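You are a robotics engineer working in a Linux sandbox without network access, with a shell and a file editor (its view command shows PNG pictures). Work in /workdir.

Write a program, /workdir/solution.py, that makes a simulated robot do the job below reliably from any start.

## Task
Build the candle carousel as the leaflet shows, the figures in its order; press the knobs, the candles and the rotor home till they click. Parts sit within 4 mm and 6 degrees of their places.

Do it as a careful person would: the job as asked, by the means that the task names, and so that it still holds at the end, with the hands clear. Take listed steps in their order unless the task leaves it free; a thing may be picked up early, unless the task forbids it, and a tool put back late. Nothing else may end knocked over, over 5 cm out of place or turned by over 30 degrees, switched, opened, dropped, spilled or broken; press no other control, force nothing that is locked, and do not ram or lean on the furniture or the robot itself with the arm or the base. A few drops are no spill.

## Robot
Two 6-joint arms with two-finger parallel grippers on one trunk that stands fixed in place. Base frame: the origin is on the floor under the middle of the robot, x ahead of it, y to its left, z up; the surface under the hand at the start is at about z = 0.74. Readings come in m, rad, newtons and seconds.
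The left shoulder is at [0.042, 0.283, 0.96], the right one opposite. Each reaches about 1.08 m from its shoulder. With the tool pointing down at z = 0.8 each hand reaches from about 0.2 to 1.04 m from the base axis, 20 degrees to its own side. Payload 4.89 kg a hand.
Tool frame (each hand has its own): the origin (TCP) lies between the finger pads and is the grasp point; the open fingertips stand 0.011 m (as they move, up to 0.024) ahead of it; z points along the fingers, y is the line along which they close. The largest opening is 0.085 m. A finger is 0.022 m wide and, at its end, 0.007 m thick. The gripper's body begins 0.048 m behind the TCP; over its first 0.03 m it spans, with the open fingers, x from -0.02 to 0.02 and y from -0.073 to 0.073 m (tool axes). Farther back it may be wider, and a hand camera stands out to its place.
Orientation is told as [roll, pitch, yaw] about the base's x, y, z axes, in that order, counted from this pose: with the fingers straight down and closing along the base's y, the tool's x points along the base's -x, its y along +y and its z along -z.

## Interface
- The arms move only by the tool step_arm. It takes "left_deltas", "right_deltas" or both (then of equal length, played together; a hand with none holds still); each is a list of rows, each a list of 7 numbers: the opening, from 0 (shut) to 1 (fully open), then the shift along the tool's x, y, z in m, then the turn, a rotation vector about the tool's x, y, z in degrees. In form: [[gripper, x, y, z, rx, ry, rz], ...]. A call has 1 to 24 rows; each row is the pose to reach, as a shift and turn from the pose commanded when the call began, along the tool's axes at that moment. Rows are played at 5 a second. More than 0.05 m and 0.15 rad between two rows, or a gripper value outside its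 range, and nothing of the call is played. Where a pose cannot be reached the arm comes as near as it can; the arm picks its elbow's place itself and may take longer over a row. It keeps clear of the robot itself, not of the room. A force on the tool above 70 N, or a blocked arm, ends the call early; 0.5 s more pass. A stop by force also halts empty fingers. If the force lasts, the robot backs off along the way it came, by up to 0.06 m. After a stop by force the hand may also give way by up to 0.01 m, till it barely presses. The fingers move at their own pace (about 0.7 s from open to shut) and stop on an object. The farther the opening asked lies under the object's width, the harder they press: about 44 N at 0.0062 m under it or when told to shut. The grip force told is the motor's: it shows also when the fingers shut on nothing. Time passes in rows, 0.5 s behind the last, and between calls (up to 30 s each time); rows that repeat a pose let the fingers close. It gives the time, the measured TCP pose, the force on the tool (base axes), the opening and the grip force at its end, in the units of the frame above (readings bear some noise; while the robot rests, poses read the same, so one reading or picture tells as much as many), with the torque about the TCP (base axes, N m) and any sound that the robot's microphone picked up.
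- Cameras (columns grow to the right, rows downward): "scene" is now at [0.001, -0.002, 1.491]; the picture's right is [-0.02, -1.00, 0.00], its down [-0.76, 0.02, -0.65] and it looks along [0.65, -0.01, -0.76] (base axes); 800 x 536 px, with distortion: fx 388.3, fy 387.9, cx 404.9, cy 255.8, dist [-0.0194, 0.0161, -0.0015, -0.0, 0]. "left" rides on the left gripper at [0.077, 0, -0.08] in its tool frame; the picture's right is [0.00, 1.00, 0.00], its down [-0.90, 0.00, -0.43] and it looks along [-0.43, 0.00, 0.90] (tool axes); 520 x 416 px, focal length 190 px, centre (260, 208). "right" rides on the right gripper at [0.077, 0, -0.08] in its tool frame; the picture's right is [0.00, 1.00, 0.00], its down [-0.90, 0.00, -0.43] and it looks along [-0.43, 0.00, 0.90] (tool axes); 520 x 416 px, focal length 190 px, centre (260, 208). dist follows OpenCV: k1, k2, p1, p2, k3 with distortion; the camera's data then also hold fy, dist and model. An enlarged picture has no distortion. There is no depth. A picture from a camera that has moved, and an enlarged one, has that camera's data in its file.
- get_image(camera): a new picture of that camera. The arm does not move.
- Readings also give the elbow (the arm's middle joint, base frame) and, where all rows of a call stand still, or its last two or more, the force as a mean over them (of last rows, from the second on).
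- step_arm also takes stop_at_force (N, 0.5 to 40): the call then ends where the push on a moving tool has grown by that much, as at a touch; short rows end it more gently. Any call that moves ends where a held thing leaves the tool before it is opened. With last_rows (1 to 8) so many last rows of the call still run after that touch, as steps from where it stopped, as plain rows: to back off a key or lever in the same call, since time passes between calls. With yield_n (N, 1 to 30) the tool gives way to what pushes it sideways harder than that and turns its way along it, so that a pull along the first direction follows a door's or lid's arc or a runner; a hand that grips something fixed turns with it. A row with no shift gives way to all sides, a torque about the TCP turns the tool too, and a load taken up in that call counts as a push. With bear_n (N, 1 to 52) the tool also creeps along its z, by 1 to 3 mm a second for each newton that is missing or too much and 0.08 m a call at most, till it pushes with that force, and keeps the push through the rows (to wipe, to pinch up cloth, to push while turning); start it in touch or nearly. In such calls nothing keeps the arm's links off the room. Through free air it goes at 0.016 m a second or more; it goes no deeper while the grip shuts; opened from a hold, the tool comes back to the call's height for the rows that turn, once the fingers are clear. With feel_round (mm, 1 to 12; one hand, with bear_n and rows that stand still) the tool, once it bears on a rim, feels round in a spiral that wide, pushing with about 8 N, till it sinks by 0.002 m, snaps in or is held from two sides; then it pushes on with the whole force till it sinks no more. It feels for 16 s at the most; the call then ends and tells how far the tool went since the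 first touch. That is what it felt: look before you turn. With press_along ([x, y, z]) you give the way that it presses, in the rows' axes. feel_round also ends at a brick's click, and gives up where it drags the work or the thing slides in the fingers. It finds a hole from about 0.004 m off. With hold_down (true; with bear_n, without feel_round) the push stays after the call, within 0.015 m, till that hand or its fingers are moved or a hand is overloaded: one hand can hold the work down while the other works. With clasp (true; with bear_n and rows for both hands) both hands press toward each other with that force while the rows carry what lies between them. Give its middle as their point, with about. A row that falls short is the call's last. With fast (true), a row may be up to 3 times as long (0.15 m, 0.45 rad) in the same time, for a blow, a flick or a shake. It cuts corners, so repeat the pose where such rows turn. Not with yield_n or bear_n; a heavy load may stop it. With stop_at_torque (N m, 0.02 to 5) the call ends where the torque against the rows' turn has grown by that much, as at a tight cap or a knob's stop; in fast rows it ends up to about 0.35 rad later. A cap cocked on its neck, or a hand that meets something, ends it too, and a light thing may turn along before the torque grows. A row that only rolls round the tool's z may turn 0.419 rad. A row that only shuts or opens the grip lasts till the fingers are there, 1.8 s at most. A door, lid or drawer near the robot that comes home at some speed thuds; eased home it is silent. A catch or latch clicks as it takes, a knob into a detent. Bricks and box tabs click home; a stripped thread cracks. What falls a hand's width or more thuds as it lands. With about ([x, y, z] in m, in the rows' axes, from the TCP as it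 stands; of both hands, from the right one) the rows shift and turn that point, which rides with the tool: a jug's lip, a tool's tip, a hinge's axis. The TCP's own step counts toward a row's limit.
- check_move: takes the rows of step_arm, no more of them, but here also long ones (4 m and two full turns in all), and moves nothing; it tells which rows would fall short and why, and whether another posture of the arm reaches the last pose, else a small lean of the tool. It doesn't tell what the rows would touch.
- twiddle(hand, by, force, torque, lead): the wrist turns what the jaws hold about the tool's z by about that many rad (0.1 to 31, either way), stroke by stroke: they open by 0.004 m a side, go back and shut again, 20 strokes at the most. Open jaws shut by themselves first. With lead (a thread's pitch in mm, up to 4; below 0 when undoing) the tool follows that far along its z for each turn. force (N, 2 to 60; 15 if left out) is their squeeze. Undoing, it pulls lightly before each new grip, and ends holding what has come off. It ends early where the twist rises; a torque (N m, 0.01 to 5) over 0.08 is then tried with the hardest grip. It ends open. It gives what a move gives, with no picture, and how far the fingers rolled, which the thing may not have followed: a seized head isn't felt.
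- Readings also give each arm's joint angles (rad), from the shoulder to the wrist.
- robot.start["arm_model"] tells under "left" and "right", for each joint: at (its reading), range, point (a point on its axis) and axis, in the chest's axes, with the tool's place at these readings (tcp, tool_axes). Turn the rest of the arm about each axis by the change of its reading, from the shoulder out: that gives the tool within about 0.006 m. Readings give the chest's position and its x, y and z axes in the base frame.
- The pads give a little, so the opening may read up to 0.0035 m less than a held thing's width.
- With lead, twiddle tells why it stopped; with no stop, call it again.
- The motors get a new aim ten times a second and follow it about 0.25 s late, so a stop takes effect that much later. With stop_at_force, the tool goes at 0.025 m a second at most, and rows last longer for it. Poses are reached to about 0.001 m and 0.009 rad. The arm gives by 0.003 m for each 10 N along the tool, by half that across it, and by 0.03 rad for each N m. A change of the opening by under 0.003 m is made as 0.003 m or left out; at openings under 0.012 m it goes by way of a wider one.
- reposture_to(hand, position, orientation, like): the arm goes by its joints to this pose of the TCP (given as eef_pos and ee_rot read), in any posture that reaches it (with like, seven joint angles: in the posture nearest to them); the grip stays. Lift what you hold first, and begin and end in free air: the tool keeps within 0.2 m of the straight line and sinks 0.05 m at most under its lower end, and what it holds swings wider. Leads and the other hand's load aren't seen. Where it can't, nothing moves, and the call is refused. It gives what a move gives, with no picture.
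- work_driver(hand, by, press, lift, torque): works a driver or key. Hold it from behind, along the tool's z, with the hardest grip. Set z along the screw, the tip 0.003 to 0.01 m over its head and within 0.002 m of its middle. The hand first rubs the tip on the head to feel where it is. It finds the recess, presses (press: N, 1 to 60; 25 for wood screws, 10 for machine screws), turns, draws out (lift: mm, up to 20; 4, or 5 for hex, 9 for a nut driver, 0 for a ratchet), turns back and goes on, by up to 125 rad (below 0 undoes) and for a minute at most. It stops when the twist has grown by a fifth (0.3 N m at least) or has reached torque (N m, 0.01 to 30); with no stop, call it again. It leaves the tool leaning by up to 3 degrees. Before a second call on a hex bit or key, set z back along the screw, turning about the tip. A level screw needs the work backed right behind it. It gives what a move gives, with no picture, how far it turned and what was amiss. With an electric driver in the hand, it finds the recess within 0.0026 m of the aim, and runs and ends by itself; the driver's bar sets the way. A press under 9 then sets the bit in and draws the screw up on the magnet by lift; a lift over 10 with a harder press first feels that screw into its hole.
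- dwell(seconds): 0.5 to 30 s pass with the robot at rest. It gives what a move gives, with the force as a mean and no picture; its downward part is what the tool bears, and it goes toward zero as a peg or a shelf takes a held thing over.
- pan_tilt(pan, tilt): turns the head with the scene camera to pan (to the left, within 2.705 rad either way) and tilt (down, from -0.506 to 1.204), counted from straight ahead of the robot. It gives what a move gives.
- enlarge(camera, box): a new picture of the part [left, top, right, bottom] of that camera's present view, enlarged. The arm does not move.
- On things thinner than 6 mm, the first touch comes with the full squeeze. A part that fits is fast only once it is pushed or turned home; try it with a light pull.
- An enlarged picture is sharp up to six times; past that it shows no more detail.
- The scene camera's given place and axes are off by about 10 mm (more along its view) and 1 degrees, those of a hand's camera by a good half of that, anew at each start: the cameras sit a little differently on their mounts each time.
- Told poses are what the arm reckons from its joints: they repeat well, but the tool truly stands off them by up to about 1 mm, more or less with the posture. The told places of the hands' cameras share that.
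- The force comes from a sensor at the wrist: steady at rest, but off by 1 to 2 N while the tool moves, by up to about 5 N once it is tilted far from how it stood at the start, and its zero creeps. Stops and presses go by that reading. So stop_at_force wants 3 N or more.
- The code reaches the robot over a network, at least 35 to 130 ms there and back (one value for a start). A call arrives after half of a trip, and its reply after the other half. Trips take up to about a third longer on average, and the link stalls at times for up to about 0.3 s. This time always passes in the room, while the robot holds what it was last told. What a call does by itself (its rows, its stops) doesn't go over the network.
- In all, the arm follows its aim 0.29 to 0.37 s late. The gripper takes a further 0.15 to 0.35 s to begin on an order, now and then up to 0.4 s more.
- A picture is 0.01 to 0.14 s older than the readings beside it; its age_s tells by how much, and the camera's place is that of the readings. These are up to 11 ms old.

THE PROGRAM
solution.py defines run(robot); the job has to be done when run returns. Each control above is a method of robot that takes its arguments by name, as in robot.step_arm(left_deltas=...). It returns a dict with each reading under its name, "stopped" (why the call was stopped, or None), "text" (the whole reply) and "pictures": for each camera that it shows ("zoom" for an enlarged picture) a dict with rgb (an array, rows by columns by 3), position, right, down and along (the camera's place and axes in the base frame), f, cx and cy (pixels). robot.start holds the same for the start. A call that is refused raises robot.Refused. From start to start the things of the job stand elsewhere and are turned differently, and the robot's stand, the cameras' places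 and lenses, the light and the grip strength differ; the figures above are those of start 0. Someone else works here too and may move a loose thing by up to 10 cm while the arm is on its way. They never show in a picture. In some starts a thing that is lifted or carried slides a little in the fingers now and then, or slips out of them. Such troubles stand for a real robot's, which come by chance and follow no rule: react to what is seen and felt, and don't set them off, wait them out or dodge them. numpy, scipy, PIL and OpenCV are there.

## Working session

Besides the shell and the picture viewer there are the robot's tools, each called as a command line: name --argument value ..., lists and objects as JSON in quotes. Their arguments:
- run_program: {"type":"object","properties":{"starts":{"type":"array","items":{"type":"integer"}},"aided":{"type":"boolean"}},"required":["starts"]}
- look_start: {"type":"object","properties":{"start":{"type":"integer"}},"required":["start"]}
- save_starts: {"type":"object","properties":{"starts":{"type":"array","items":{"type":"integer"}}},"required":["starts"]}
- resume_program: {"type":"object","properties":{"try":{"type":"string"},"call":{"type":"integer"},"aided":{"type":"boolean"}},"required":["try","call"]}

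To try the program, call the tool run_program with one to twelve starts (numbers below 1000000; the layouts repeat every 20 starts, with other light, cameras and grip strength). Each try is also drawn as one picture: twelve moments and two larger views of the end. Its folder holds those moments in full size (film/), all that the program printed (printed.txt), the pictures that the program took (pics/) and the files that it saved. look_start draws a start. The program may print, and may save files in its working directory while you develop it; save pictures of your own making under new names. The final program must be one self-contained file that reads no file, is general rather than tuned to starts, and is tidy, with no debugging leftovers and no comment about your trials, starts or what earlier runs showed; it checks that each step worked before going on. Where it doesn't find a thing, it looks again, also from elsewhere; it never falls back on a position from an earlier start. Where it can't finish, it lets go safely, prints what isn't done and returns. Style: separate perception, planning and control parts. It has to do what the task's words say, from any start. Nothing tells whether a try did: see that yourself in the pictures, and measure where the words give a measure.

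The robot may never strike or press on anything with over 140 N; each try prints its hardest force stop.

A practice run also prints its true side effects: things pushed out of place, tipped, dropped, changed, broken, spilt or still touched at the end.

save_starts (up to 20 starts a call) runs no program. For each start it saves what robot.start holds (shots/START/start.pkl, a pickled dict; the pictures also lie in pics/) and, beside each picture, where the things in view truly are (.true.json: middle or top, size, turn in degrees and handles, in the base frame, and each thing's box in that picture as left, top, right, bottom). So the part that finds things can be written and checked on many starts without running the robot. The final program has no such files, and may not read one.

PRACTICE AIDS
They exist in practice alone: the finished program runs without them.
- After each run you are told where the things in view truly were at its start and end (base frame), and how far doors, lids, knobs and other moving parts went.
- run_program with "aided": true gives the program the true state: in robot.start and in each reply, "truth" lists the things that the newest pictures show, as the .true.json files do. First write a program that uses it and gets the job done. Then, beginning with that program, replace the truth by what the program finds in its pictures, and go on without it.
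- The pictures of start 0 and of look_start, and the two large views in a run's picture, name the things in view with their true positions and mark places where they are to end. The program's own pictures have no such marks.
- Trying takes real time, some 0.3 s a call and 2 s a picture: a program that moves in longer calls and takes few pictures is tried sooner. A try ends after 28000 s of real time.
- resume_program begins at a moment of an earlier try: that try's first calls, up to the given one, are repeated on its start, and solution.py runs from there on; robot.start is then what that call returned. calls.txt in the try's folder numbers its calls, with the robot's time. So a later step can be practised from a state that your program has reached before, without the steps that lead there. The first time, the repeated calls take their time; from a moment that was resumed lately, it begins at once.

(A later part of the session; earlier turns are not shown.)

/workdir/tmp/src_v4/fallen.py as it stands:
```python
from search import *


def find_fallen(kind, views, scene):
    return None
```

```bash
cd /workdir; cat src/planner.py
```

```text
from kinematics import *
# ======================================================================================
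# Planning, part 2: free room and routes.
# ======================================================================================

LINK_RADIUS = 0.045
WRIST_RADIUS, WRIST_START, WRIST_END = 0.039, -0.096, -0.2
SIGHT_LINE = np.linspace((0.077, 0, -0.08), (0.02, 0, -0.005), 10)
TOUCHING = 0.5 * MM
TRAVEL_ROOM = 12 * MM
DETOURS = ((0.6, 0.1, 1.08), (0.5, 0.25, 1.15), (0.6, 0.1, 1.22), (0.7, 0.3, 1.15))


def rows_along(corners, stride, swing=0.13):
    """Poses from the first corner through the others, at most `stride` m and `swing` rad apart."""
    poses = []
    for start, end in zip(corners, corners[1:]):
        step = inverse(start) @ end
        count = int(max(np.linalg.norm(step[:3, 3]) / stride, np.linalg.norm(turn_vector(step[:3, :3])) / swing)) + 1
        poses += [between(start, end, (k + 1) / count) for k in range(count)]
    return poses


def at_height(pose, height):
    return shifted(pose, UP * (height - pose[2, 3]))


def hand_angles(tool):
    return Rotation.from_matrix(tool[:3, :3] @ tool_axes(0)).as_euler("ZXY")


def righted(tool):
    """A pose somewhat higher, with the fingers straight down."""
    return make_pose(tool[:3, 3] + UP * 0.06, tool_axes(hand_angles(tool)[0]))


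def glides(start, end):
    """Straight ways between two tool poses, with the hand turning the short and the long way round."""
    first, last = hand_angles(start), hand_angles(end)
    short = wrap(last - first)
    for change in (short, short - (np.copysign(2 * np.pi, short[0]), 0, 0)):
        count = int(max(np.linalg.norm((end - start)[:3, 3]) / 0.035, np.linalg.norm(change) / 0.125)) + 1
        yield [make_pose((start + share * (end - start))[:3, 3],
                         Rotation.from_euler("ZXY", first + share * change).as_matrix() @ tool_axes(0))
               for share in np.linspace(0, 1, count + 1)]


class Room:
    """The free room for one arm with a given opening and load (a thing in the tool's frame)."""

    def __init__(self, obstacles, floor, kinematics, opening, load=None):
        self.obstacles, self.floor, self.kinematics = obstacles, floor, kinematics
        blocks, extras = zip(*hand_blocks(round(opening, 3)))
        self.middles, self.halves = np.array([(block.middle, block.half) for block in blocks]).transpose(1, 0, 2)
        self.vertices = np.array([block.vertices for block in blocks])
        self.extras = np.array([*extras, 4 * MM, 15 * MM])
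        self.load = None if load is None else load.cloud[::len(load.cloud) // 200 + 1]

    def gaps(self, tool, links, reaching_down):
        """How far each piece of the hand, the wrist and the arm stays from everything else.

        Fingers that are `reaching_down` may end close over the table or over a thing.
        """
        near = self.obstacles.query_ball_point(transform(tool, (0, 0, -0.085)), 0.15)
        points = np.vstack([self.obstacles.data[near], UP * 9])
        local = transform(inverse(tool), points)
        soles = transform(tool, self.vertices)[..., 2].min(axis=1)
        excess = np.maximum(np.abs(local[:, None] - self.middles) - self.halves, 0)
        distances = np.sqrt(np.einsum("ijk,ijk->ij", excess, excess))
        finger = (self.extras[:-2] == 0) & reaching_down
        distances[finger & (points[:, 2:] < soles - TOUCHING)] = 1
        hand = np.minimum(distances.min(axis=0), np.where(finger, 1, soles - self.floor))
        wrist = np.hypot(np.maximum(np.hypot(*local[:, :2].T) - WRIST_RADIUS, 0),
                         local[:, 2] - np.clip(local[:, 2], WRIST_END, WRIST_START)).min()
        arm = min(self.obstacles.query(links, distance_upper_bound=0.1)[0].min(), links[:, 2].min() - self.floor)
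        return np.r_[hand, wrist, arm - LINK_RADIUS]

    def is_blind(self, tool):
        """Whether something stands between the camera and the fingers."""
        return self.obstacles.query(transform(tool, SIGHT_LINE), distance_upper_bound=9 * MM)[0].min() < np.inf

    def crowding(self, tool):
        """A cost that grows as the arm comes close to things; infinite if it touches or cannot reach."""
        posture = self.kinematics.posture(tool)
        if posture is None:
            return np.inf
        gaps = self.gaps(tool, posture[1], True)
        if gaps.min() < TOUCHING:
            return np.inf
        return np.exp((self.extras - gaps) / (3 * MM)).sum() + 1.5 * self.is_blind(tool)

    def is_roomy(self, tool):
        """Whether the arm and its load stay well clear of everything."""
        posture = self.kinematics.posture(tool)
        if posture is None:
            return False
        if self.load is not None:
            load = transform(tool, self.load)
            gap = min(self.obstacles.query(load, distance_upper_bound=0.05)[0].min(), load[:, 2].min() - self.floor)
            if gap < 1.5 * TRAVEL_ROOM:
                return False
        return np.all(self.gaps(tool, posture[1], False) > TRAVEL_ROOM + self.extras)

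    def lookouts(self, tool, rise):
        """The lowest roomy pose at least `rise` over this one, and two beside it for a look from both sides."""
        for height in tool[2, 3] + rise + np.arange(0, 0.3, 0.015):
            top = at_height(tool, height)
            if self.is_roomy(top):
                for sides in ((-1, 1), (-2, 0), (2, 0)):
                    poses = [shifted(top, side * 0.035 * tool[:3, 1]) for side in sides]
                    if all(self.is_roomy(between(top, pose, share)) for pose in poses for share in (0.5, 1)):
                        return top, poses
        return None

    def tops(self, tool):
        """The roomy poses that are reached by going straight up from this one, which may be among things."""
        shaft = (shifted(tool, UP * rise) for rise in np.arange(0, 0.4, 0.012))
        shaft = itertools.dropwhile(lambda pose: not self.is_roomy(pose), shaft)
        shaft = itertools.takewhile(lambda pose: self.crowding(pose) < np.inf, shaft)
        return list(filter(self.is_roomy, list(shaft)[::3]))

    def glide(self, starts, ends):
        """The lowest straight and roomy way from one of the starts to one of the ends, or None.

        It lingers at both ends, so that the arm cuts no corner.
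        """
        for start, end in sorted(itertools.product(starts, ends), key=lambda pair: pair[0][2, 3] + pair[1][2, 3]):
            for poses in glides(start, end):
                postures = [self.kinematics.posture(pose) for pose in poses]
                if None in postures or np.abs(np.diff([joints for joints, _ in postures], axis=0)).max() > 0.6:
                    continue
                if all(map(self.is_roomy, poses)):
                    return [start, start, *poses, end, end]
        return None

    def route(self, start, goal):
        """Poses that lead up from the start, across and down to the goal, if need be by detours; or None."""
        exits, entries = self.tops(start), self.tops(goal)
        if not (exits and entries):
            return None
        stations = [exits, [righted(exits[0])], [righted(entries[0])], entries]
        stations += [[make_pose((x, self.kinematics.side * y, z), tool_axes(0))] for x, y, z in DETOURS]
        detours = range(4, len(stations))
        leg = functools.cache(lambda first, second: self.glide(stations[first], stations[second]))
        for vias in ((), (1,), (2,), (1, 2), *((k,) for k in detours), *((1, k, 2) for k in detours)):
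            pairs = list(zip((0, *vias), (*vias, 3)))
            if all(leg(*pair) for pair in pairs):
                return [*(pose for pair in pairs for pose in leg(*pair)), goal]
        return None


# ======================================================================================
# Planning, part 3: how to hold a part so that it can be both taken and put in.
# ======================================================================================

GRASP_PLAY = 10 * MM
RELEASE_PLAY = 7 * MM
TIP_ROOM = 1.5 * MM
LOOK_RISE = 0.06
SPINS = np.arange(0, 360, 15) * DEG
HANDY_AREA = np.array([(0.38, -0.4), (0.74, 0.4)])


@dataclass
class Grip:
    """Where a part is held: its width there and the height of the pads' lowest corner on it (mm).

    tilts: the angles (degrees) that the fingers may make with its axis when it stands.
    """
    width: float
    sole: float
    tilts: tuple = (0, 15, 30, -15)

    def tool_pose(self, tilt, inset=None):
        """The tool's pose in the part's frame; the part's axis passes `inset` mm inside that corner."""
        inset = np.interp(abs(tilt), (0, 15, 40), (11, 6, 4)) if inset is None else inset
        axes, side = tool_axes(0, tilt * DEG), np.copysign(1, tilt)
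        corner = np.array([-side * inset, 0, self.sole]) * MM
        return make_pose(corner - axes @ (side * 11 * MM, 0, finger_reach(self.width * MM)), axes)


FIGURE_GRIP = Grip(24, 2, (0, 15, 25, 35, 45, -15, -30))
GRIPS = {BEARING: Grip(20, 8), SPINDLE: Grip(6, 130), TURNTABLE: Grip(17.5, 7.5, (35, 42, 50)),
         GNOME: FIGURE_GRIP, SNOWMAN: FIGURE_GRIP, FIR: FIGURE_GRIP, POST: Grip(16.5, 88),
         CROSSBAR: Grip(24, 2, (0, 15, -15)), KNOB: Grip(18, 2), CANDLE: Grip(14, 34), ROTOR: Grip(16, 24, (0, 15, -15))}


@dataclass(eq=False)
class Grasp:
    """The tool's pose in a part's frame as the fingers shut (`pick`) and once they have it (`hold`)."""
    pick: np.ndarray
    hold: np.ndarray
    width: float
    cost: float


def off_the_table(part, tool, width):
    """A tool pose in the part's frame, drawn back till the open fingers clear the table; and by how much."""
    corners = np.vstack([block.vertices for block, extra in hand_blocks(width + GRASP_PLAY) if not extra])
    world = part.pose @ tool
    sunk = part.cloud[:, 2].min() + TIP_ROOM - transform(world, corners)[:, 2].min()
    back = max(sunk, 0) / max(-world[2, 2], 1e-3)
    return tool @ make_pose(-back * UP), back


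def standing_grasps(part):
    """From any side. An upright hand is liked, with the camera on the side that sees the work."""
    grip = GRIPS[part.kind]
    for tilt, spin in itertools.product(grip.tilts, SPINS):
        hold = upright((0, 0, 0), spin) @ grip.tool_pose(tilt)
        yield Grasp(hold, hold, grip.width * MM, 0.4 * (tilt < 0) + 0.006 * abs(tilt))


def bar_grasps(part):
    """Across the middle of the bar; if the hand leans aside, the bar tips flush with the pads."""
    grip = GRIPS[part.kind]
    for tilt, spin, roll in itertools.product(grip.tilts, (0, np.pi), (0, -4, 4, -8, 8)):
        tipped = make_pose(axes=turn([roll * DEG, 0, 0]))
        pick, _ = off_the_table(part, tipped @ upright((0, 0, 0), spin) @ grip.tool_pose(tilt), grip.width * MM)
        yield Grasp(pick, inverse(tipped) @ pick, grip.width * MM, 0.4 * (tilt < 0) + 0.01 * abs(tilt) + 0.15 * abs(roll))


def lying_grasps(part):
    """Across a part that lies on its side, with the fingers as deep as the table lets them."""
    grip = GRIPS[part.kind]
    for tilt, side, roll in itertools.product((90, 80, 70, 60, 45), (1, -1), (0, -8, 8, -15, 15)):
        tool = grip.tool_pose(side * tilt, 22 * np.cos(tilt * DEG) - (grip.width / 2 - TIP_ROOM / MM))
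        hold, back = off_the_table(part, upright((0, 0, 0), (90 - 90 * side + roll) * DEG) @ tool, grip.width * MM)
        yield Grasp(hold, hold, grip.width * MM, 0.4 * (side < 0) + 0.012 * (90 - tilt) + 0.5 * back / MM)


def endwise_grasps(part):
    """A short part that lies on its side, by its two ends: good only for moving it over the table."""
    for tilt, yaw in itertools.product((0, 15, 30, -15, -30), (-np.pi / 2, np.pi / 2)):
        axes = tool_axes(heading(part.pose[:3, 2]) + yaw, tilt * DEG)
        hold, _ = off_the_table(part, inverse(part.pose) @ make_pose(part.middle, axes), part.kind.height)
        yield Grasp(hold, hold, part.kind.height, 0.5 + 0.02 * abs(tilt))


def grasps_of(part):
    if part.kind is CROSSBAR:
        return list(bar_grasps(part))
    return list(lying_grasps(part) if lies(part.pose) else standing_grasps(part))


@dataclass(eq=False)
class Transfer:
    """A way to take a part somewhere: by which arm, held how, and to which pose."""
    arm: object
    grasp: Grasp
    goal: np.ndarray
    cost: float


class TransferPlanner:
    """Weighs the ways of moving one part by how near the arm comes to things at either end."""

    def __init__(self, arms, scene, part):
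        self.arms, self.scene, self.part = arms, scene, part
        self.before, self.after = scene.obstacles(), scene.obstacles(part)
        self.close_by = scene.obstacles(part, sway=part.kind not in (TURNTABLE, CROSSBAR))
        self.known = {}

    def room(self, arm, opening, hold=None):
        """The room on the way to the part, or, given how it is held, on the way with it."""
        load = None if hold is None else Thing(self.part.kind, inverse(hold))
        return Room(self.after if load else self.before, self.scene.floor, arm.kinematics, opening, load)

    def crowding(self, arm, tool, opening):
        key = (arm, opening, (tool.round(4) + 0.0).tobytes())
            failures = sum(np.linalg.norm(offset(pose, tool) / np.repeat((0.03, 0.4), 3)) < 1 for pose in arm.failed_at)
            self.known[key] = Room(self.close_by, self.scene.floor, arm.kinematics, opening).crowding(tool) + 2 * failures

    def shaft(self, arm, tool, opening, rise, hold=None):
        """The lookout over a pose, and what the way down from there adds to the pose's crowding."""
        key = (arm, opening, (tool.round(4) + 0.0).tobytes(), rise)
            top, _ = self.room(arm, opening, hold).lookouts(tool, rise) or (None, None)
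            self.known[key] = top, np.inf
            if top is not None:
                way = top[2, 3] - tool[2, 3]
                worst = max(self.crowding(arm, shifted(tool, UP * up), opening) for up in np.arange(0, way, 0.012))
                self.known[key] = top, worst - self.crowding(arm, tool, opening) + 2 * way

    def options(self, grasps, goals):
        for arm, grasp in itertools.product(self.arms, grasps):
            pick = self.part.pose @ grasp.pick
            taking = 0 if arm.load else grasp.cost + arm.effort + self.crowding(arm, pick, grasp.width + GRASP_PLAY)
            for goal in goals if taking < np.inf else ():
                place = goal @ grasp.hold
                swing = np.arccos(np.clip((np.sum(pick[:3, :3] * place[:3, :3]) - 1) / 2, -1, 1))
                cost = taking + self.crowding(arm, place, grasp.width + RELEASE_PLAY) + 0.12 * swing
                if cost < np.inf:
                    yield Transfer(arm, grasp, goal, cost)

    def best(self, grasps, goals, rise):
        """The best transfer with a clear route, coming in at least `rise` over one of the goals; or None."""
        best, routes_left = None, 25
        for option in sorted(self.options(grasps, goals), key=lambda option: option.cost):
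            if not routes_left or best and best.cost < option.cost + 0.6:
                break
            arm, grasp, pick = option.arm, option.grasp, self.part.pose @ option.grasp.pick
            opening = grasp.width + GRASP_PLAY
            above_pick, taking = (pick, 0) if arm.load else self.shaft(arm, pick, opening, LOOK_RISE)
            above_goal, leaving = self.shaft(arm, option.goal @ grasp.hold, grasp.width + RELEASE_PLAY, rise, grasp.hold)
            option.cost += taking + leaving
            if option.cost < (best.cost if best else np.inf):
                routes_left -= 1
                if (self.room(arm, grasp.width, grasp.hold).route(pick, above_goal)
                        and (arm.load or self.room(arm, opening).route(arm.aim, above_pick))):
                    best = option
        return best

    def grasps(self, endwise=False):
        """The grasps to choose from: just the present one if the part is in a hand."""
        arm = self.arms[0]
        if arm.load:
            return [Grasp(inverse(arm.load.pose), inverse(arm.load.pose), arm.width, 0.0)]
        endwise = endwise and lies(self.part.pose) and self.part.kind in (KNOB, BEARING)
        return grasps_of(self.part) + (list(endwise_grasps(self.part)) if endwise else [])

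    def to_seat(self, step):
        seat, period = self.scene.seat(step), {TURNTABLE: 4, CROSSBAR: 12, ROTOR: 3}.get(step.kind, 1)
        seat = seat @ upright((0, 0, 0), heading((inverse(seat) @ self.scene.base.pose)[:3, 0]))
        goals = [seat @ upright((0, 0, 0), yaw) for yaw in SPINS[::period]]
        return self.best(self.grasps(), goals, rise_for(step))

    def to_open_place(self):
        """A transfer to the place on the table that has the most room."""
        places, kind = self.scene.places, self.part.kind
        places = places[np.all((places[:, :2] > HANDY_AREA[0]) & (places[:, :2] < HANDY_AREA[1]), axis=1)]
        room = np.minimum(cKDTree(self.after.data[:, :2]).query(places[:, :2])[0], max(kind.radius, kind.height / 2) + 0.11)
        place = places[np.argmax(room - 0.05 * np.linalg.norm(places - self.part.middle, axis=1))]
        goals = [upright(place, yaw) @ rest for yaw in SPINS for rest in rests_like(self.part)]
        return self.best(self.grasps(endwise=True), goals, LOOK_RISE)

    def onto_top(self):
        """An arm, and the pose in which its shut fingertips rest on the part's top; or None."""
        top = transform(self.part.pose, UP * (self.part.kind.height + finger_reach(0)))
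        options = itertools.product(self.arms, (make_pose(top, tool_axes(yaw)) for yaw in SPINS))
        costs = [(self.crowding(arm, tool, 0) + arm.effort, arm, tool) for arm, tool in options]
        for cost, arm, tool in sorted(costs, key=lambda option: option[0]):
            if cost < np.inf and self.room(arm, 0).route(arm.aim, shifted(tool, UP * 0.02)):
                return arm, tool
        return None


def rise_for(step):
    """How high over its seat a part is brought for a look."""
    return step.depth * MM + 0.04


def rests_like(part):
    """How a part may be set down on the table, with its middle over the origin."""
    stands = lean_of(part.pose) < 45 * DEG and part.kind not in (SPINDLE, POST, CANDLE)
    if stands or part.kind.symmetry:
        return [np.eye(4)]
    spin = heading(-part.pose[2, :2])
    return [lying_pose(part.kind) @ upright((0, 0, 0), -spin)]


# ======================================================================================
# Planning, part 4: the way down onto a seat.
# ======================================================================================

CROSSBAR_DIP = 2.5 * DEG
RESTING_LEAN = 4.5 * DEG


def tipping(scene, figures):
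    """The swing about the spindle's foot that takes the turntable to where the weight of these figures will tip it."""
    turntable, foot = scene.built[TURNTABLE_STEP].pose, make_pose(scene.built[SPINDLE_STEP].pose[:3, 3])
    heavy_side = turntable[:3, :2] @ sum(np.array(step.place[:2]) for step in figures)
    if np.linalg.norm(heavy_side) < 1:
        return np.eye(4)
    axis = unit(UP + np.tan(RESTING_LEAN) * unit(heavy_side * (1, 1, 0)))
    return foot @ make_pose(axes=turn(np.cross(turntable[:3, 2], axis))) @ inverse(foot)


def gates_of(scene, step):
    """Where a part meets a tip or a mouth on its way down, as (pose, its own point there); and where it ends.

    The crossbar comes down aslant, so that it meets one post after the other.
    """
    seat, foot = scene.seat(step), np.zeros(3)
    if step.kind not in (TURNTABLE, CROSSBAR):
        return [(seat @ upright(UP * step.depth * MM), foot)], seat
    spindle = scene.built[SPINDLE_STEP]
    tip = transform(spindle.pose, UP * SPINDLE.height)
    if step.kind is TURNTABLE:
        seat = upright(spindle.pose[:3, 3] + np.array(step.place) * MM, heading(seat[:3, 0]))
        return [(make_pose(tip, seat[:3, :3]), foot), (at_height(seat, tip[2] - 0.02), foot)], seat
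    first, second = (transform(scene.built[post].pose, UP * POST.height) for post in POST_STEPS)
    seat = at_height(upright((first + second) / 2, heading(first - second)), seat[2, 3])
    aslant, holes = seat[:3, :3] @ turn([0, CROSSBAR_DIP, 0]), np.c_[SOCKET_PLACES, (0, 0)] * MM
    return [(make_pose(top - aslant @ hole, aslant), hole) for top, hole in zip((tip, first, second), (foot, *holes))], seat


class HoleSearch:
    """Where to aim next, given where a hole was expected and the spots at which a part did not go in."""

    SPOTS = table_grid(np.array([(-4, -4), (4.1, 4.1)]) * MM, 0.25 * MM, 0).reshape(-1, 3)

    def __init__(self, expected):
        self.spots = self.SPOTS + expected
        self.odds = np.exp(-np.linalg.norm(self.SPOTS, axis=1) / MM)

    def caught_from(self, spots):
        return np.exp(-(np.linalg.norm((spots[..., None, :] - self.spots)[..., :2], axis=-1) / (0.85 * MM)) ** 4)

    def rule_out(self, spot):
        self.odds *= 1 - 0.9 * self.caught_from(spot)

    def best_spot(self):
        return self.spots[np.argmax(self.caught_from(self.spots) @ self.odds)]
```

```bash
cd /workdir; cat src/arm.py src/fallen.py src/leaflet.py
```

```text
from planner import *
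# ======================================================================================
# Control, part 1: one arm.
# ======================================================================================

FULL_OPENING = 0.085
ROWS_PER_CALL = 24
SIDE_GIVE = 0.2 * MM


class Trouble(Exception):
    """Something did not go as planned, so that the step has to be tried anew; `place` is where to look."""

    def __init__(self, message, place=None):
        super().__init__(message)
        self.place = place


class Arm:
    """Plays paths, keeps track of the commanded pose (`aim`) and of what it holds, and takes pictures."""

    def __init__(self, robot, name):
        self.robot, self.name = robot, name
        self.clicked, self.bias, self.pictures = False, np.zeros(3), 0
        self.read(robot.start)
        self.aim, self.opening = self.pose, FULL_OPENING
        self.kinematics = Kinematics(robot.start["arm_model"][name], np.array(robot.start["chest position"]))
        self.camera = Camera(robot.start["pictures"][name], self.pose)
        self.load = self.load_width = self.taken_from = None
        self.parked, self.failed_at = False, []

    @property
    def effort(self):
        return 0.3 * self.parked

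    @property
    def carried(self):
        """The load where it is now."""
        return Thing(self.load.kind, self.pose @ self.load.pose)

    def read(self, reply):
        axes = Rotation.from_euler("xyz", reply[f"{self.name}_ee_rot"]).as_matrix() @ tool_axes(0)
        self.pose = make_pose(reply[f"{self.name}_eef_pos"] + self.bias, axes)
        self.force = np.array(reply[f"{self.name}_wrist_force"])
        self.width = reply[f"{self.name}_width"]
        for sound in re.findall(r"snap|click|pop", str(reply.get("heard"))):
            self.clicked = sound != "pop"

    def deltas(self, poses):
        steps = [inverse(self.aim) @ pose for pose in poses]
        rows = [[self.opening / FULL_OPENING, *step[:3, 3], *turn_vector(step[:3, :3]) / DEG] for step in steps]
        return {f"{self.name}_deltas": np.array(rows).tolist()}

    def play(self, poses, **options):
        """Plays one row for each pose; tells whether all of them ran."""
        for first in range(0, len(poses), ROWS_PER_CALL):
            chunk = poses[first:first + ROWS_PER_CALL]
            reply = self.robot.step_arm(**self.deltas(chunk), **options)
            self.read(reply)
            felt = reply["stopped"] and "as much as was asked" in reply["stopped"]
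            self.aim = self.got_to(chunk[-1]) if felt else self.pose if reply["stopped"] else chunk[-1]
            if self.load and (self.width < 0.45 * self.load_width or "left the tool" in str(reply["stopped"])):
                part, self.load = self.carried, None
                raise Trouble(f"the {part.kind.name} slipped out of the fingers", part.middle)
            if reply["stopped"]:
                return False
        return True

    def got_to(self, end):
        """The pose on the way from the aim to `end` that the tool has come to."""
        run = (end - self.aim)[:3, 3]
        return between(self.aim, end, (self.pose - self.aim)[:3, 3] @ run / max(run @ run, 1e-12))

    def move(self, *corners, stride=0.04):
        """Moves through free air and comes to rest."""
        arrived = self.play(rows_along([self.aim, *corners], stride) + [corners[-1]])
        miss = np.linalg.norm((self.pose - self.aim)[:3, 3])
        self.aim = between(self.aim, self.pose, 0.25 if miss < 2 * MM else 1.0)
        if not arrived or miss > 5 * MM:
            raise Trouble("the arm did not arrive")

    def feel(self, goal, stride, force):
        """Moves straight toward a pose till something pushes back; tells whether it got there."""
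        before, way = self.force, unit((goal - self.aim)[:3, 3])
        arrived = self.play(rows_along([self.aim, goal], stride, stride / 0.1), stop_at_force=force)
        return arrived and (before - self.force) @ way < force / 2

    def steady(self, goal, point):
        """Nudges the tool so that a point that rides with it comes nearer to where the goal has it."""
        for _ in range(2):
            miss = transform(goal, point) - transform(self.pose, point)
            if np.hypot(*miss[:2]) > 0.45 * MM:
                self.play([shifted(self.aim, 0.8 * miss * (1, 1, 0.5))])

    def sink(self, way, limit):
        """Goes this far in small steps, giving way to side forces; tells whether it did so against less than `limit`."""
        before, end, along = self.force, self.pose[:3, 3] + way, unit(way)
        for _ in range(12):
            push = self.force - before
            if -push @ along > limit:
                break
            if (end - self.pose[:3, 3]) @ along < 0.7 * MM:
                return True
            side = push - (push @ along) * along
            self.play([shifted(self.aim, along * min(1.5 * MM, way @ along) + side * SIDE_GIVE * (np.linalg.norm(side) > 1))])
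        return False

    def set_fingers(self, opening):
        self.opening = opening
        self.play([self.aim])

    def view(self, box, through_load=False):
        """An enlarged picture. The told places of tool and camera differ by a fixed bias, which is averaged out here."""
        picture = self.robot.enlarge(camera=self.name, box=box)["pictures"]["zoom"]
        view = View(picture, self.camera, self.width, None if through_load else self.load)
        self.pictures += 1
        change = (view.tool - self.pose)[:3, 3] / self.pictures
        self.bias, self.pose, self.aim = self.bias + change, shifted(self.pose, change), shifted(self.aim, change)
        return view

    def look_at(self, points, room, through_load=False):
        return self.view(self.camera.box_around(self.pose, points, room), through_load)
from search import *
# ======================================================================================
# Perception, part 3: searching for a part that has fallen, and may rest anyhow on anything.
# ======================================================================================

FALL_HEIGHTS = np.arange(4, 110, 4) * MM


def closest_views(views, point, count=10):
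    showing = [view for view in views if view.shows(view.project(point), 10)]
    return sorted(showing, key=lambda view: view.pixel_size(point))[:count]


def coloured_spots(kind, views, floor, area, others):
    """Points over an area at which the views agree on this kind's colour, and how well; none on other things."""
    spots = np.vstack([table_grid(area, 4 * MM, floor + height).reshape(-1, 3) for height in FALL_HEIGHTS])
    total, count = colour_sums(kind.colour, spots, views)
    shares = total / (count + 1)
    spots, shares = spots[shares > 0.3], shares[shares > 0.3]
    apart = cKDTree(np.vstack([other.cloud for other in others])).query(spots)[0] > 4 * MM
    return spots[apart], shares[apart]


def posed(kind, axes, spots):
    """Poses with these axes that put the middle of a kind's main colour on these spots."""
    poses = np.tile(np.eye(4), (len(axes), 1, 1))
    poses[:, :3, :3], poses[:, :3, 3] = axes, spots - axes @ kind.core
    return poses


def best_coloured(kind, lean, spots, shares, views, floor, limit=3):
    """The poses that lean about so much and fit the colours best: many are drawn at random, and a few improved."""
    random = np.random.default_rng(0)
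    count = int(np.clip(20 * len(spots) * kind.length / 0.05, 3000, 30000))
    angles = random.uniform(-np.pi, np.pi, (count, 3)) * (1, 0, 1) + np.outer(random.normal(lean, 10 * DEG, count), (0, 1, 0))
    cores = random.choice(spots, count, p=shares ** 4 / np.sum(shares ** 4))
    poses = posed(kind, Rotation.from_euler("ZYZ", angles).as_matrix(), cores)
    poses = poses[np.minimum(poses[:, 2, 3], poses[:, 2, 3] + poses[:, 2, 2] * kind.height) > floor - 6 * MM]
    scores, found = colour_scores(kind, poses, views), []
    while len(found) < limit and scores.max(initial=0) > 0.1:
        pose = poses[scores.argmax()]
        for spread in np.array([5, 5, 3, 3, 2, 1]) * MM:
            steps = random.normal(0, spread, (200, 6)) * np.linspace(0, 1, 200)[:, None] ** 0.3
            trials = posed(kind, Rotation.from_rotvec(2 * steps[:, 3:] / kind.length).as_matrix() @ pose[:3, :3],
                           transform(pose, kind.core) + steps[:, :3])
            pose = trials[colour_scores(kind, trials, views).argmax()]
        found.append(pose)
        gaps = poses[:, :3, :3] @ kind.core + poses[:, :3, 3] - transform(poses[scores.argmax()], kind.core)
        scores[np.linalg.norm(gaps, axis=1) < max(kind.length / 4, 12 * MM)] = 0
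    return found


def measure_freely(thing, views, others):
    """Measures a thing that may be a few millimetres off in every way."""
    kind, pose = thing.kind, thing.pose
    if kind.wheel:
        pose = aligned(kind, pose, views, 6 * MM, others, turn_known=False)
    for step in (2 * MM, 1 * MM):
        x, y, z = pose[:3, :3].T * step
        swings = turns(pose, transform(pose, kind.middle), *(2 * np.array([x, y, z]) / kind.length))
        along, across, spin = ((x, (z, y), swings[1:]) if kind is CROSSBAR else (z, (x, y), swings[:2]))
        for sweeps in ([(shifts(along)[0], 7)], [(row, 2) for row in (*shifts(*across), *spin)]):
            pose = best_aligned(kind, pose_grid(pose, *sweeps), views, step, others)[1]
    swing = min(6 * MM / kind.length, 10 * DEG)
    freedom = np.vstack([shifts(*np.eye(3) * 3 * MM), turns(pose, transform(pose, kind.middle), *np.eye(3) * swing)])
    seen = fit(Thing(kind, pose), views, freedom, slack=2 * MM, others=others)
    if lean_of(seen.pose) < 6 * DEG:
        level = Thing(kind, upright(seen.middle - kind.middle, heading(seen.pose[:3, 0])))
        level = fit(level, views, table_freedom(level, 2 * MM), others=others)
        return level if level.quality > seen.quality - 0.03 else seen
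    return seen


def top_contrast(thing, views):
    """How much the hole or the wick that marks a thing's top stands out."""
    if not thing.kind.telltale:
        return 0.0
    height, radius = thing.kind.telltale
    spot, ring = (transform(thing.pose, circle(each, height) * MM) for each in (0.6, radius))
    tones = [[lookup(view.smooth(1.0), view.project(points)) for points in (spot, ring)] for view in views]
    return np.mean([np.linalg.norm(inner - np.median(outer, axis=0), axis=1).max() for inner, outer in tones])


def look_alikes(thing):
    """The poses that a round thing's own may be mistaken for."""
    kind = thing.kind
    choices = [thing.pose[:3, :3] @ turn([np.pi, 0, 0])]
    if kind.height < 3 * kind.radius:
        choices = [np.eye(3), turn([np.pi, 0, 0]), *(about_z(k * np.pi / 4) @ turn([0, np.pi / 2, 0]) for k in range(8))]
    return [] if kind.symmetry else [make_pose(thing.middle - axes @ kind.middle, axes) for axes in choices]


def find_fallen(kind, views, floor, area, others, hints=()):
    """The likeliest thing of this kind over an area, apart from the other things, or None; hints: poses to try."""
    def measured(pose):
        middle = transform(pose, kind.middle)
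        near = [other for other in others if np.linalg.norm(other.middle - middle) < 0.12 + other.kind.length / 2]
        return measure_freely(Thing(kind, pose), closest_views(views, middle), near)

    spots, shares = coloured_spots(kind, views, floor, area, others)
    leans = () if not len(spots) else (0,) if kind.symmetry else (0, np.pi / 2)
    roughs = [pose for lean in leans for pose in best_coloured(kind, lean, spots, shares, views, floor)]
    best = max(map(measured, [*roughs, *hints]), key=lambda thing: likeness(thing, views), default=None)
    if best is None or likeness(best, views) < 0.1:
        return None
    close = closest_views(views, best.middle)
    best = max([best, *map(measured, look_alikes(best))],
               key=lambda thing: thing.quality + 0.5 * (likeness(thing, views) + top_contrast(thing, close)))
    return best if best.quality > 0.55 and likeness(best, views) > 0.15 else None
from parts import *
# ======================================================================================
# The leaflet's steps, in their order.
# ======================================================================================


@dataclass(eq=False)
class Step:
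    """One part going onto its host (an earlier step; None for the base).

    place: where its foot ends in the host's frame, and depth: how far it slides to get there (mm).
    """
    kind: Kind
    host: "Step"
    place: tuple
    depth: float
    clicks: bool = False


BEARING_STEP = Step(BEARING, None, (0, 0, 18.4), 6.1)
SPINDLE_STEP = Step(SPINDLE, BEARING_STEP, (0, 0, 5), 13)
TURNTABLE_STEP = Step(TURNTABLE, SPINDLE_STEP, (0, 0, 22), 153)
FIGURE_STEPS = [Step(kind, TURNTABLE_STEP, (*PEG_PLACES[peg], 6), 10) for kind, peg in ((GNOME, 1), (SNOWMAN, 0), (FIR, 2))]
POST_STEPS = [Step(POST, None, (*place, 18.4), 13.4) for place in SOCKET_PLACES]
CROSSBAR_STEP = Step(CROSSBAR, None, (0, 0, 144.4), 22)
KNOB_STEPS = [Step(KNOB, post, (0, 0, 136), 12, clicks=True) for post in POST_STEPS]
CANDLE_STEPS = [Step(CANDLE, None, (*place, 18.4), 12.7, clicks=True) for place in CUP_PLACES]
ROTOR_STEP = Step(ROTOR, SPINDLE_STEP, (0, 0, 163), 12, clicks=True)

LEAFLET = [BEARING_STEP, SPINDLE_STEP, TURNTABLE_STEP, *FIGURE_STEPS, *POST_STEPS, CROSSBAR_STEP,
           *KNOB_STEPS, *CANDLE_STEPS, ROTOR_STEP]
```

```bash
cd /workdir; cat src/search.py src/geometry.py
```

```text
from vision import *
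# ======================================================================================
# Perception, part 2: searching the table for things.
# ======================================================================================

TABLE_HEIGHT = 0.74
WORK_AREA = np.array([(0.2, -0.75), (1.15, 0.75)])


def table_grid(area, spacing, height):
    xs, ys = (np.arange(low, high, spacing) for low, high in area.T)
    return np.stack(np.meshgrid(xs, ys, [height], indexing="ij"), axis=-1)[:, :, 0]


def table_tone(views):
    """The commonest tone in the middle of the table."""
    grid = table_grid(np.array([(0.35, -0.45), (0.85, 0.45)]), 0.01, TABLE_HEIGHT)
    pixels = [view.project(grid) for view in views]
    tones = np.vstack([tone_of(lookup(view.rgb, at[view.shows(at)])) for view, at in zip(views, pixels)])
    tone = np.median(tones, axis=0)
    for _ in range(6):
        tone = np.median(tones[np.all(np.abs(tones - tone) < (0.4, 0.08, 0.1), axis=1)], axis=0)
    return tone


def colour_sums(name, points, views):
    """How much of a colour the views see at each point, and how many of them see the point."""
    total, count = np.zeros((2, *points.shape[:-1]), np.float32)
    for view in views:
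        pixels = view.project(points)
        seen = view.shows(pixels)
        seen[seen] = lookup(view.masked, pixels[seen]) == 0
        total[seen] += lookup(view.colour(name), pixels[seen])
        count += seen
    return total, count


def colour_scores(kind, poses, views):
    """How well the colours fit a thing of this kind at each pose: 1 at best, 0 on the bare table."""
    if len(poses) > 4000:
        return np.concatenate([colour_scores(kind, half, views) for half in np.array_split(poses, 2)])

    def share(name, points):
        world = (points * MM) @ poses[:, :3, :3].transpose(0, 2, 1) + poses[:, None, :3, 3]
        total, count = colour_sums(name, world, views)
        return total / (count + 0.06 * np.sqrt(len(views))), count > 0

    marks = np.mean([share(*mark)[0].mean(axis=1) for mark in kind.marks], axis=0)
    spill, seen = share(*kind.margins)
    return marks - spill.sum(axis=1) / np.maximum(seen.sum(axis=1), 1)


@functools.lru_cache
def lying_pose(kind):
    """How a round part lies on its side: its top toward x, its middle over the origin."""
    weight = np.average(kind.cloud[:, 2], weights=np.hypot(*kind.cloud[:, :2].T)) * UP
    choices = [turn([0, angle * DEG, 0]) for angle in np.arange(80, 110, 0.25)]
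    axes = max(choices, key=lambda axes: ((kind.cloud - weight) @ axes[2]).min())
    return make_pose(-(axes @ kind.middle) * (1, 1, 0) - UP * (kind.cloud @ axes[2]).min(), axes)


def resting_poses(kind, lying, spacing):
    """The ways in which a thing can rest with its middle over the origin."""
    if lying:
        count = int(np.clip(np.pi * kind.height / spacing, 16, 72))
        return np.array([upright((0, 0, 0), yaw) @ lying_pose(kind) for yaw in np.arange(count) * 2 * np.pi / count])
    period = 2 * np.pi / max(kind.symmetry, 1)
    count = int(period * kind.radius / spacing / 1.5) if kind.symmetry and not kind.wheel else 1
    return np.array([upright((0, 0, 0), yaw) for yaw in np.arange(count) * period / count])


def candidates(kind, lying, views, floor, area=WORK_AREA, limit=6):
    """The places where the colours look most like a thing of this kind, as (score, pose), best first."""
    spacing = np.clip(kind.radius / 10, 3 * MM, 20 * MM)
    rests = resting_poses(kind, lying, spacing)
    marks, margins = (transform(rests[0], points * MM) for _, points in (kind.marks[0], kind.margins))
    core, rim = (points[np.hypot(*points[:, :2].T).argmin()] for points in (marks, margins))
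    grid = table_grid(area, spacing, floor)
    total, count = colour_sums(kind.marks[0][0], grid + UP * core[2], views)
    inside = ndimage.maximum_filter(total / (count + 0.1), 2 * round(np.hypot(*core[:2]) / spacing) + 1)
    outside = ndimage.minimum_filter(total / (count + 0.1), 2 * round(np.hypot(*rim[:2]) / spacing) + 5)
    spots = grid[inside - outside > 0.3]
    if not len(spots):
        return []
    poses = np.tile(rests, (len(spots), 1, 1, 1))
    poses[:, :, :3, 3] += spots[:, None]
    poses = poses.reshape(-1, 4, 4)
    scores = colour_scores(kind, poses, views)
    middles, found = poses[:, :3, :3] @ kind.middle + poses[:, :3, 3], []
    while len(found) < limit and scores.max() > 0.1:
        best = scores.argmax()
        found.append((scores[best], poses[best]))
        scores[np.linalg.norm(middles - middles[best], axis=1) < max(kind.radius, kind.height / 2 * lying, 15 * MM)] = 0
    return found


def lies(pose):
    return lean_of(pose) > 45 * DEG


def aligned(kind, pose, views, reach, others=(), turn_known=True):
    """The pose slid over the table by up to `reach`, and turned, till its outline lies on edges."""
    step, middle = reach / 3, transform(pose, kind.middle)
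    slides = [(row, 3) for row in shifts((step, 0, 0), (0, step, 0))]
    if not (kind.symmetry or lies(pose)):
        return best_aligned(kind, pose_grid(pose, *slides), views, step, others)[1]
    swing = min(step / max(kind.radius, kind.height / 2), 8 * DEG)
    sweep = (turns(pose, middle, UP * swing)[0], 3)
    pose = best_aligned(kind, pose_grid(pose, *slides, sweep), views, step, others)[1]
    if kind.wheel and not turn_known:
        sweep = (np.r_[0, 0, 0, UP * 2.5 * DEG], 4)
        starts = [pose @ upright((0, 0, 0), yaw) for yaw in np.arange(0, 2 * np.pi / kind.symmetry, 22.5 * DEG)]
        slides = [(row / 2, 1) for row, _ in slides]
        pose = max((best_aligned(kind, pose_grid(start, *slides, sweep), views, step, others) for start in starts),
                   key=lambda found: found[0])[1]
    return pose


def table_freedom(thing, reach):
    """How a thing that rests on a level surface may be off."""
    freedom = shifts((reach, 0, 0), (0, reach, 0), (0, 0, 1.2 * MM))
    if thing.kind.symmetry or lies(thing.pose):
        freedom = np.vstack([freedom, turns(thing.pose, thing.middle, UP * 10 * DEG)])
    return freedom


def sharpen(thing, views, reach, others=(), turn_known=True):
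    """Measures a resting thing that is within `reach` of where it is thought to be."""
    start = Thing(thing.kind, aligned(thing.kind, thing.pose, views, reach, others, turn_known))
    return fit(start, views, table_freedom(start, reach), slack=reach / 2, others=others)


def nearest_turn(thing, pose):
    """Of the poses in which a thing looks the same, the one that is turned most like this pose."""
    yaw = heading((inverse(thing.pose) @ pose)[:3, 0])
    return thing.pose @ upright((0, 0, 0), yaw - wrap(yaw, 2 * np.pi / thing.kind.symmetry))


def find_base(cameras, views):
    """Finds the base and uses it to correct the cameras' mounts."""
    for camera in cameras:
        camera.table_tone = table_tone([view for view in views if view.camera is camera])
    for _, rough in candidates(BASE, False, views, TABLE_HEIGHT, limit=3):
        sightings = []
        for camera in cameras:
            own = [view for view in views if view.camera is camera]
            camera.correction = np.eye(4)
            base = Thing(BASE, aligned(BASE, rough, own, 18 * MM, turn_known=False))
            for slack in (12 * MM, 4 * MM):
                base = calibrate(own, base, slack, 0.3 * MM)
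            sightings += [(view, base) for view in own if view.shows(view.project(base.middle))]
        for _, seen in sightings:
            seen.pose = nearest_turn(seen, base.pose)
        base = calibrate(views, base, 3 * MM, 0.3 * MM, sightings)
        if base.quality > 0.7:
            return base
    return None


def recalibrate(views, base):
    """Corrects a camera's mount anew, from close views of the base."""
    sightings = []
    for view in views:
        sweeps = [(row, 4) for row in shifts(*np.eye(3) * 3 * MM)]
        start = Thing(BASE, best_aligned(BASE, pose_grid(base.pose, *sweeps), [view], 3 * MM)[1])
        seen = fit(start, [view], np.diag([0.005] * 3 + [0.02] * 3), slack=3 * MM)
        if seen.quality > 0.7:
            sightings.append((view, seen))
    return calibrate(views, base, 2 * MM, 2 * MM, sightings)


def table_top(views, floor):
    """A grid over the table's plane, and which of its points are on the table."""
    grid = table_grid(WORK_AREA + [(-0.1, -0.25), (0.1, 0.25)], 5 * MM, floor)
    total, count = colour_sums("table", grid, views)
    labels, _ = ndimage.label(ndimage.binary_opening(total > 0.6 * count + 0.1, iterations=2))
    bare = labels == np.bincount(labels[labels > 0]).argmax()
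    hull = cv2.convexHull(cv2.findNonZero(bare.astype(np.uint8)))
    return grid, cv2.fillConvexPoly(np.zeros(bare.shape, np.uint8), hull, 1) > 0


def find_stands(views, grid, on_table):
    """The leaflet stands: oblongs of paper on the table, with a sheet that leans one way or the other."""
    total, count = colour_sums("paper", grid, views)
    paper = ndimage.binary_opening(ndimage.binary_fill_holes((total > 0.6 * count) & on_table), np.ones((9, 9)))
    found, stands = [], []
    for contour in cv2.findContours(paper.astype(np.uint8), cv2.RETR_EXTERNAL, cv2.CHAIN_APPROX_NONE)[0]:
        columns, rows = cv2.approxPolyDP(contour, 2.5, True)[:, 0].T
        corners = grid[rows, columns]
        for start, end in zip(corners, np.roll(corners, 1, axis=0)):
            if np.linalg.norm(end - start) < 0.15:
                continue
            for corner, other, side in itertools.product((start, end), (start, end), (-1, 1)):
                along = unit(other - corner)
                middle = corner + STAND_PLATE.half[1] * along + STAND_PLATE.half[0] * side * np.cross(UP, along)
                pose = upright(middle, heading(along) + np.pi / 2)
                covered = STAND_PLATE.distance(transform(inverse(pose), grid[::3, ::3])) < 1 * MM
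                if along.any() and covered.any() and paper[::3, ::3][covered].mean() > 0.6:
                    found += [sharpen(Thing(STAND, pose @ upright((0, 0, 0), half)), views, 15 * MM)
                              for half in (0, np.pi)]
    for stand in sorted(found, key=lambda stand: -stand.quality):
        if stand.quality > 0.65 and all(np.linalg.norm(stand.middle - other.middle) > 0.4 for other in stands):
            stands.append(stand)
    return stands


def find_part(kind, views, floor, postures, area=WORK_AREA, others=(), tries=3):
    """The likeliest thing of this kind that rests on the table in one of the postures (lying or not)."""
    found = []
    for lying in postures:
        for _, rough in candidates(kind, lying, views, floor, area, tries):
            ends = (0, np.pi) if lying else (0,)
            middle = make_pose(transform(rough, kind.middle))
            for yaw in ends:
                pose = middle @ upright((0, 0, 0), yaw) @ inverse(middle) @ rough
                thing = sharpen(Thing(kind, pose), views, max(6 * MM, kind.radius / 7), others, turn_known=False)
                found.append((likeness(thing, views), thing))
    score, thing = max(found, key=lambda pair: pair[0], default=(0, None))
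    return thing if score > 0.25 else None


def likeness(thing, views):
    return thing.quality * colour_scores(thing.kind, thing.pose[None], views)[0]


def find_clutter(views, grid, on_table):
    """Points that fill whatever else stands on the table: no view sees the table's colour through them."""
    total, count = colour_sums("table", grid + UP * 3 * MM, views)
    covered = ndimage.binary_opening((total < 0.35 * count) & ndimage.binary_erosion(on_table, iterations=3))
    layer, points = grid[::2, ::2][covered[::2, ::2]] + UP * 3 * MM, [np.zeros((0, 3))]
    for _ in range(20):
        points.append(layer)
        layer = layer + UP * 15 * MM
        total, count = colour_sums("table", layer, views)
        layer = layer[total < 0.35 * count]
    return np.vstack([*points, *(each + UP * 12 * MM for each in points)])
import functools
import itertools
import re
from collections import Counter
from dataclasses import dataclass

import cv2
import numpy as np
from scipy import ndimage
from scipy.spatial import cKDTree
from scipy.spatial.transform import Rotation

# ======================================================================================
# Geometry. Poses are 4 x 4 matrices; lengths are in metres and angles in radians.
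# ======================================================================================

MM = 1e-3
DEG = np.pi / 180
UP = np.array([0.0, 0.0, 1.0])


def make_pose(position=(0, 0, 0), axes=None):
    pose = np.eye(4)
    pose[:3, 3] = position
    if axes is not None:
        pose[:3, :3] = axes
    return pose


def turn(vector):
    return cv2.Rodrigues(np.asarray(vector, float))[0]


def turn_vector(axes):
    return Rotation.from_matrix(axes).as_rotvec()


def about_z(angle):
    return turn([0, 0, angle])


def inverse(pose):
    return make_pose(-pose[:3, :3].T @ pose[:3, 3], pose[:3, :3].T)


def transform(pose, points):
    return np.asarray(points) @ pose[:3, :3].T + pose[:3, 3]


def shifted(pose, shift):
    return make_pose(pose[:3, 3] + shift, pose[:3, :3])


def nudged(pose, step):
    """The pose shifted by step[:3] and turned about its own origin by step[3:]."""
    return make_pose(pose[:3, 3] + step[:3], turn(step[3:]) @ pose[:3, :3])


def offset(start, end):
    """The step that nudges one pose into another."""
    return np.r_[end[:3, 3] - start[:3, 3], turn_vector(end[:3, :3] @ start[:3, :3].T)]


def between(start, end, share):
    return nudged(start, share * offset(start, end))


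def unit(vector):
    return vector / np.maximum(np.linalg.norm(vector, axis=-1, keepdims=True), 1e-12)


def heading(vector):
    return np.arctan2(vector[1], vector[0])


def wrap(angle, period=2 * np.pi):
    return (angle + period / 2) % period - period / 2


def lean_of(pose):
    return np.arccos(np.clip(pose[2, 2], -1, 1))


def upright(position, yaw=0.0):
    return make_pose(position, about_z(yaw))


def tool_axes(yaw, tilt=0.0):
    """Fingers down, tipped by `tilt` toward the heading `yaw`; the camera trails behind."""
    return about_z(yaw) @ turn([0, -tilt, 0]) @ np.diag([-1.0, 1.0, -1.0])
```

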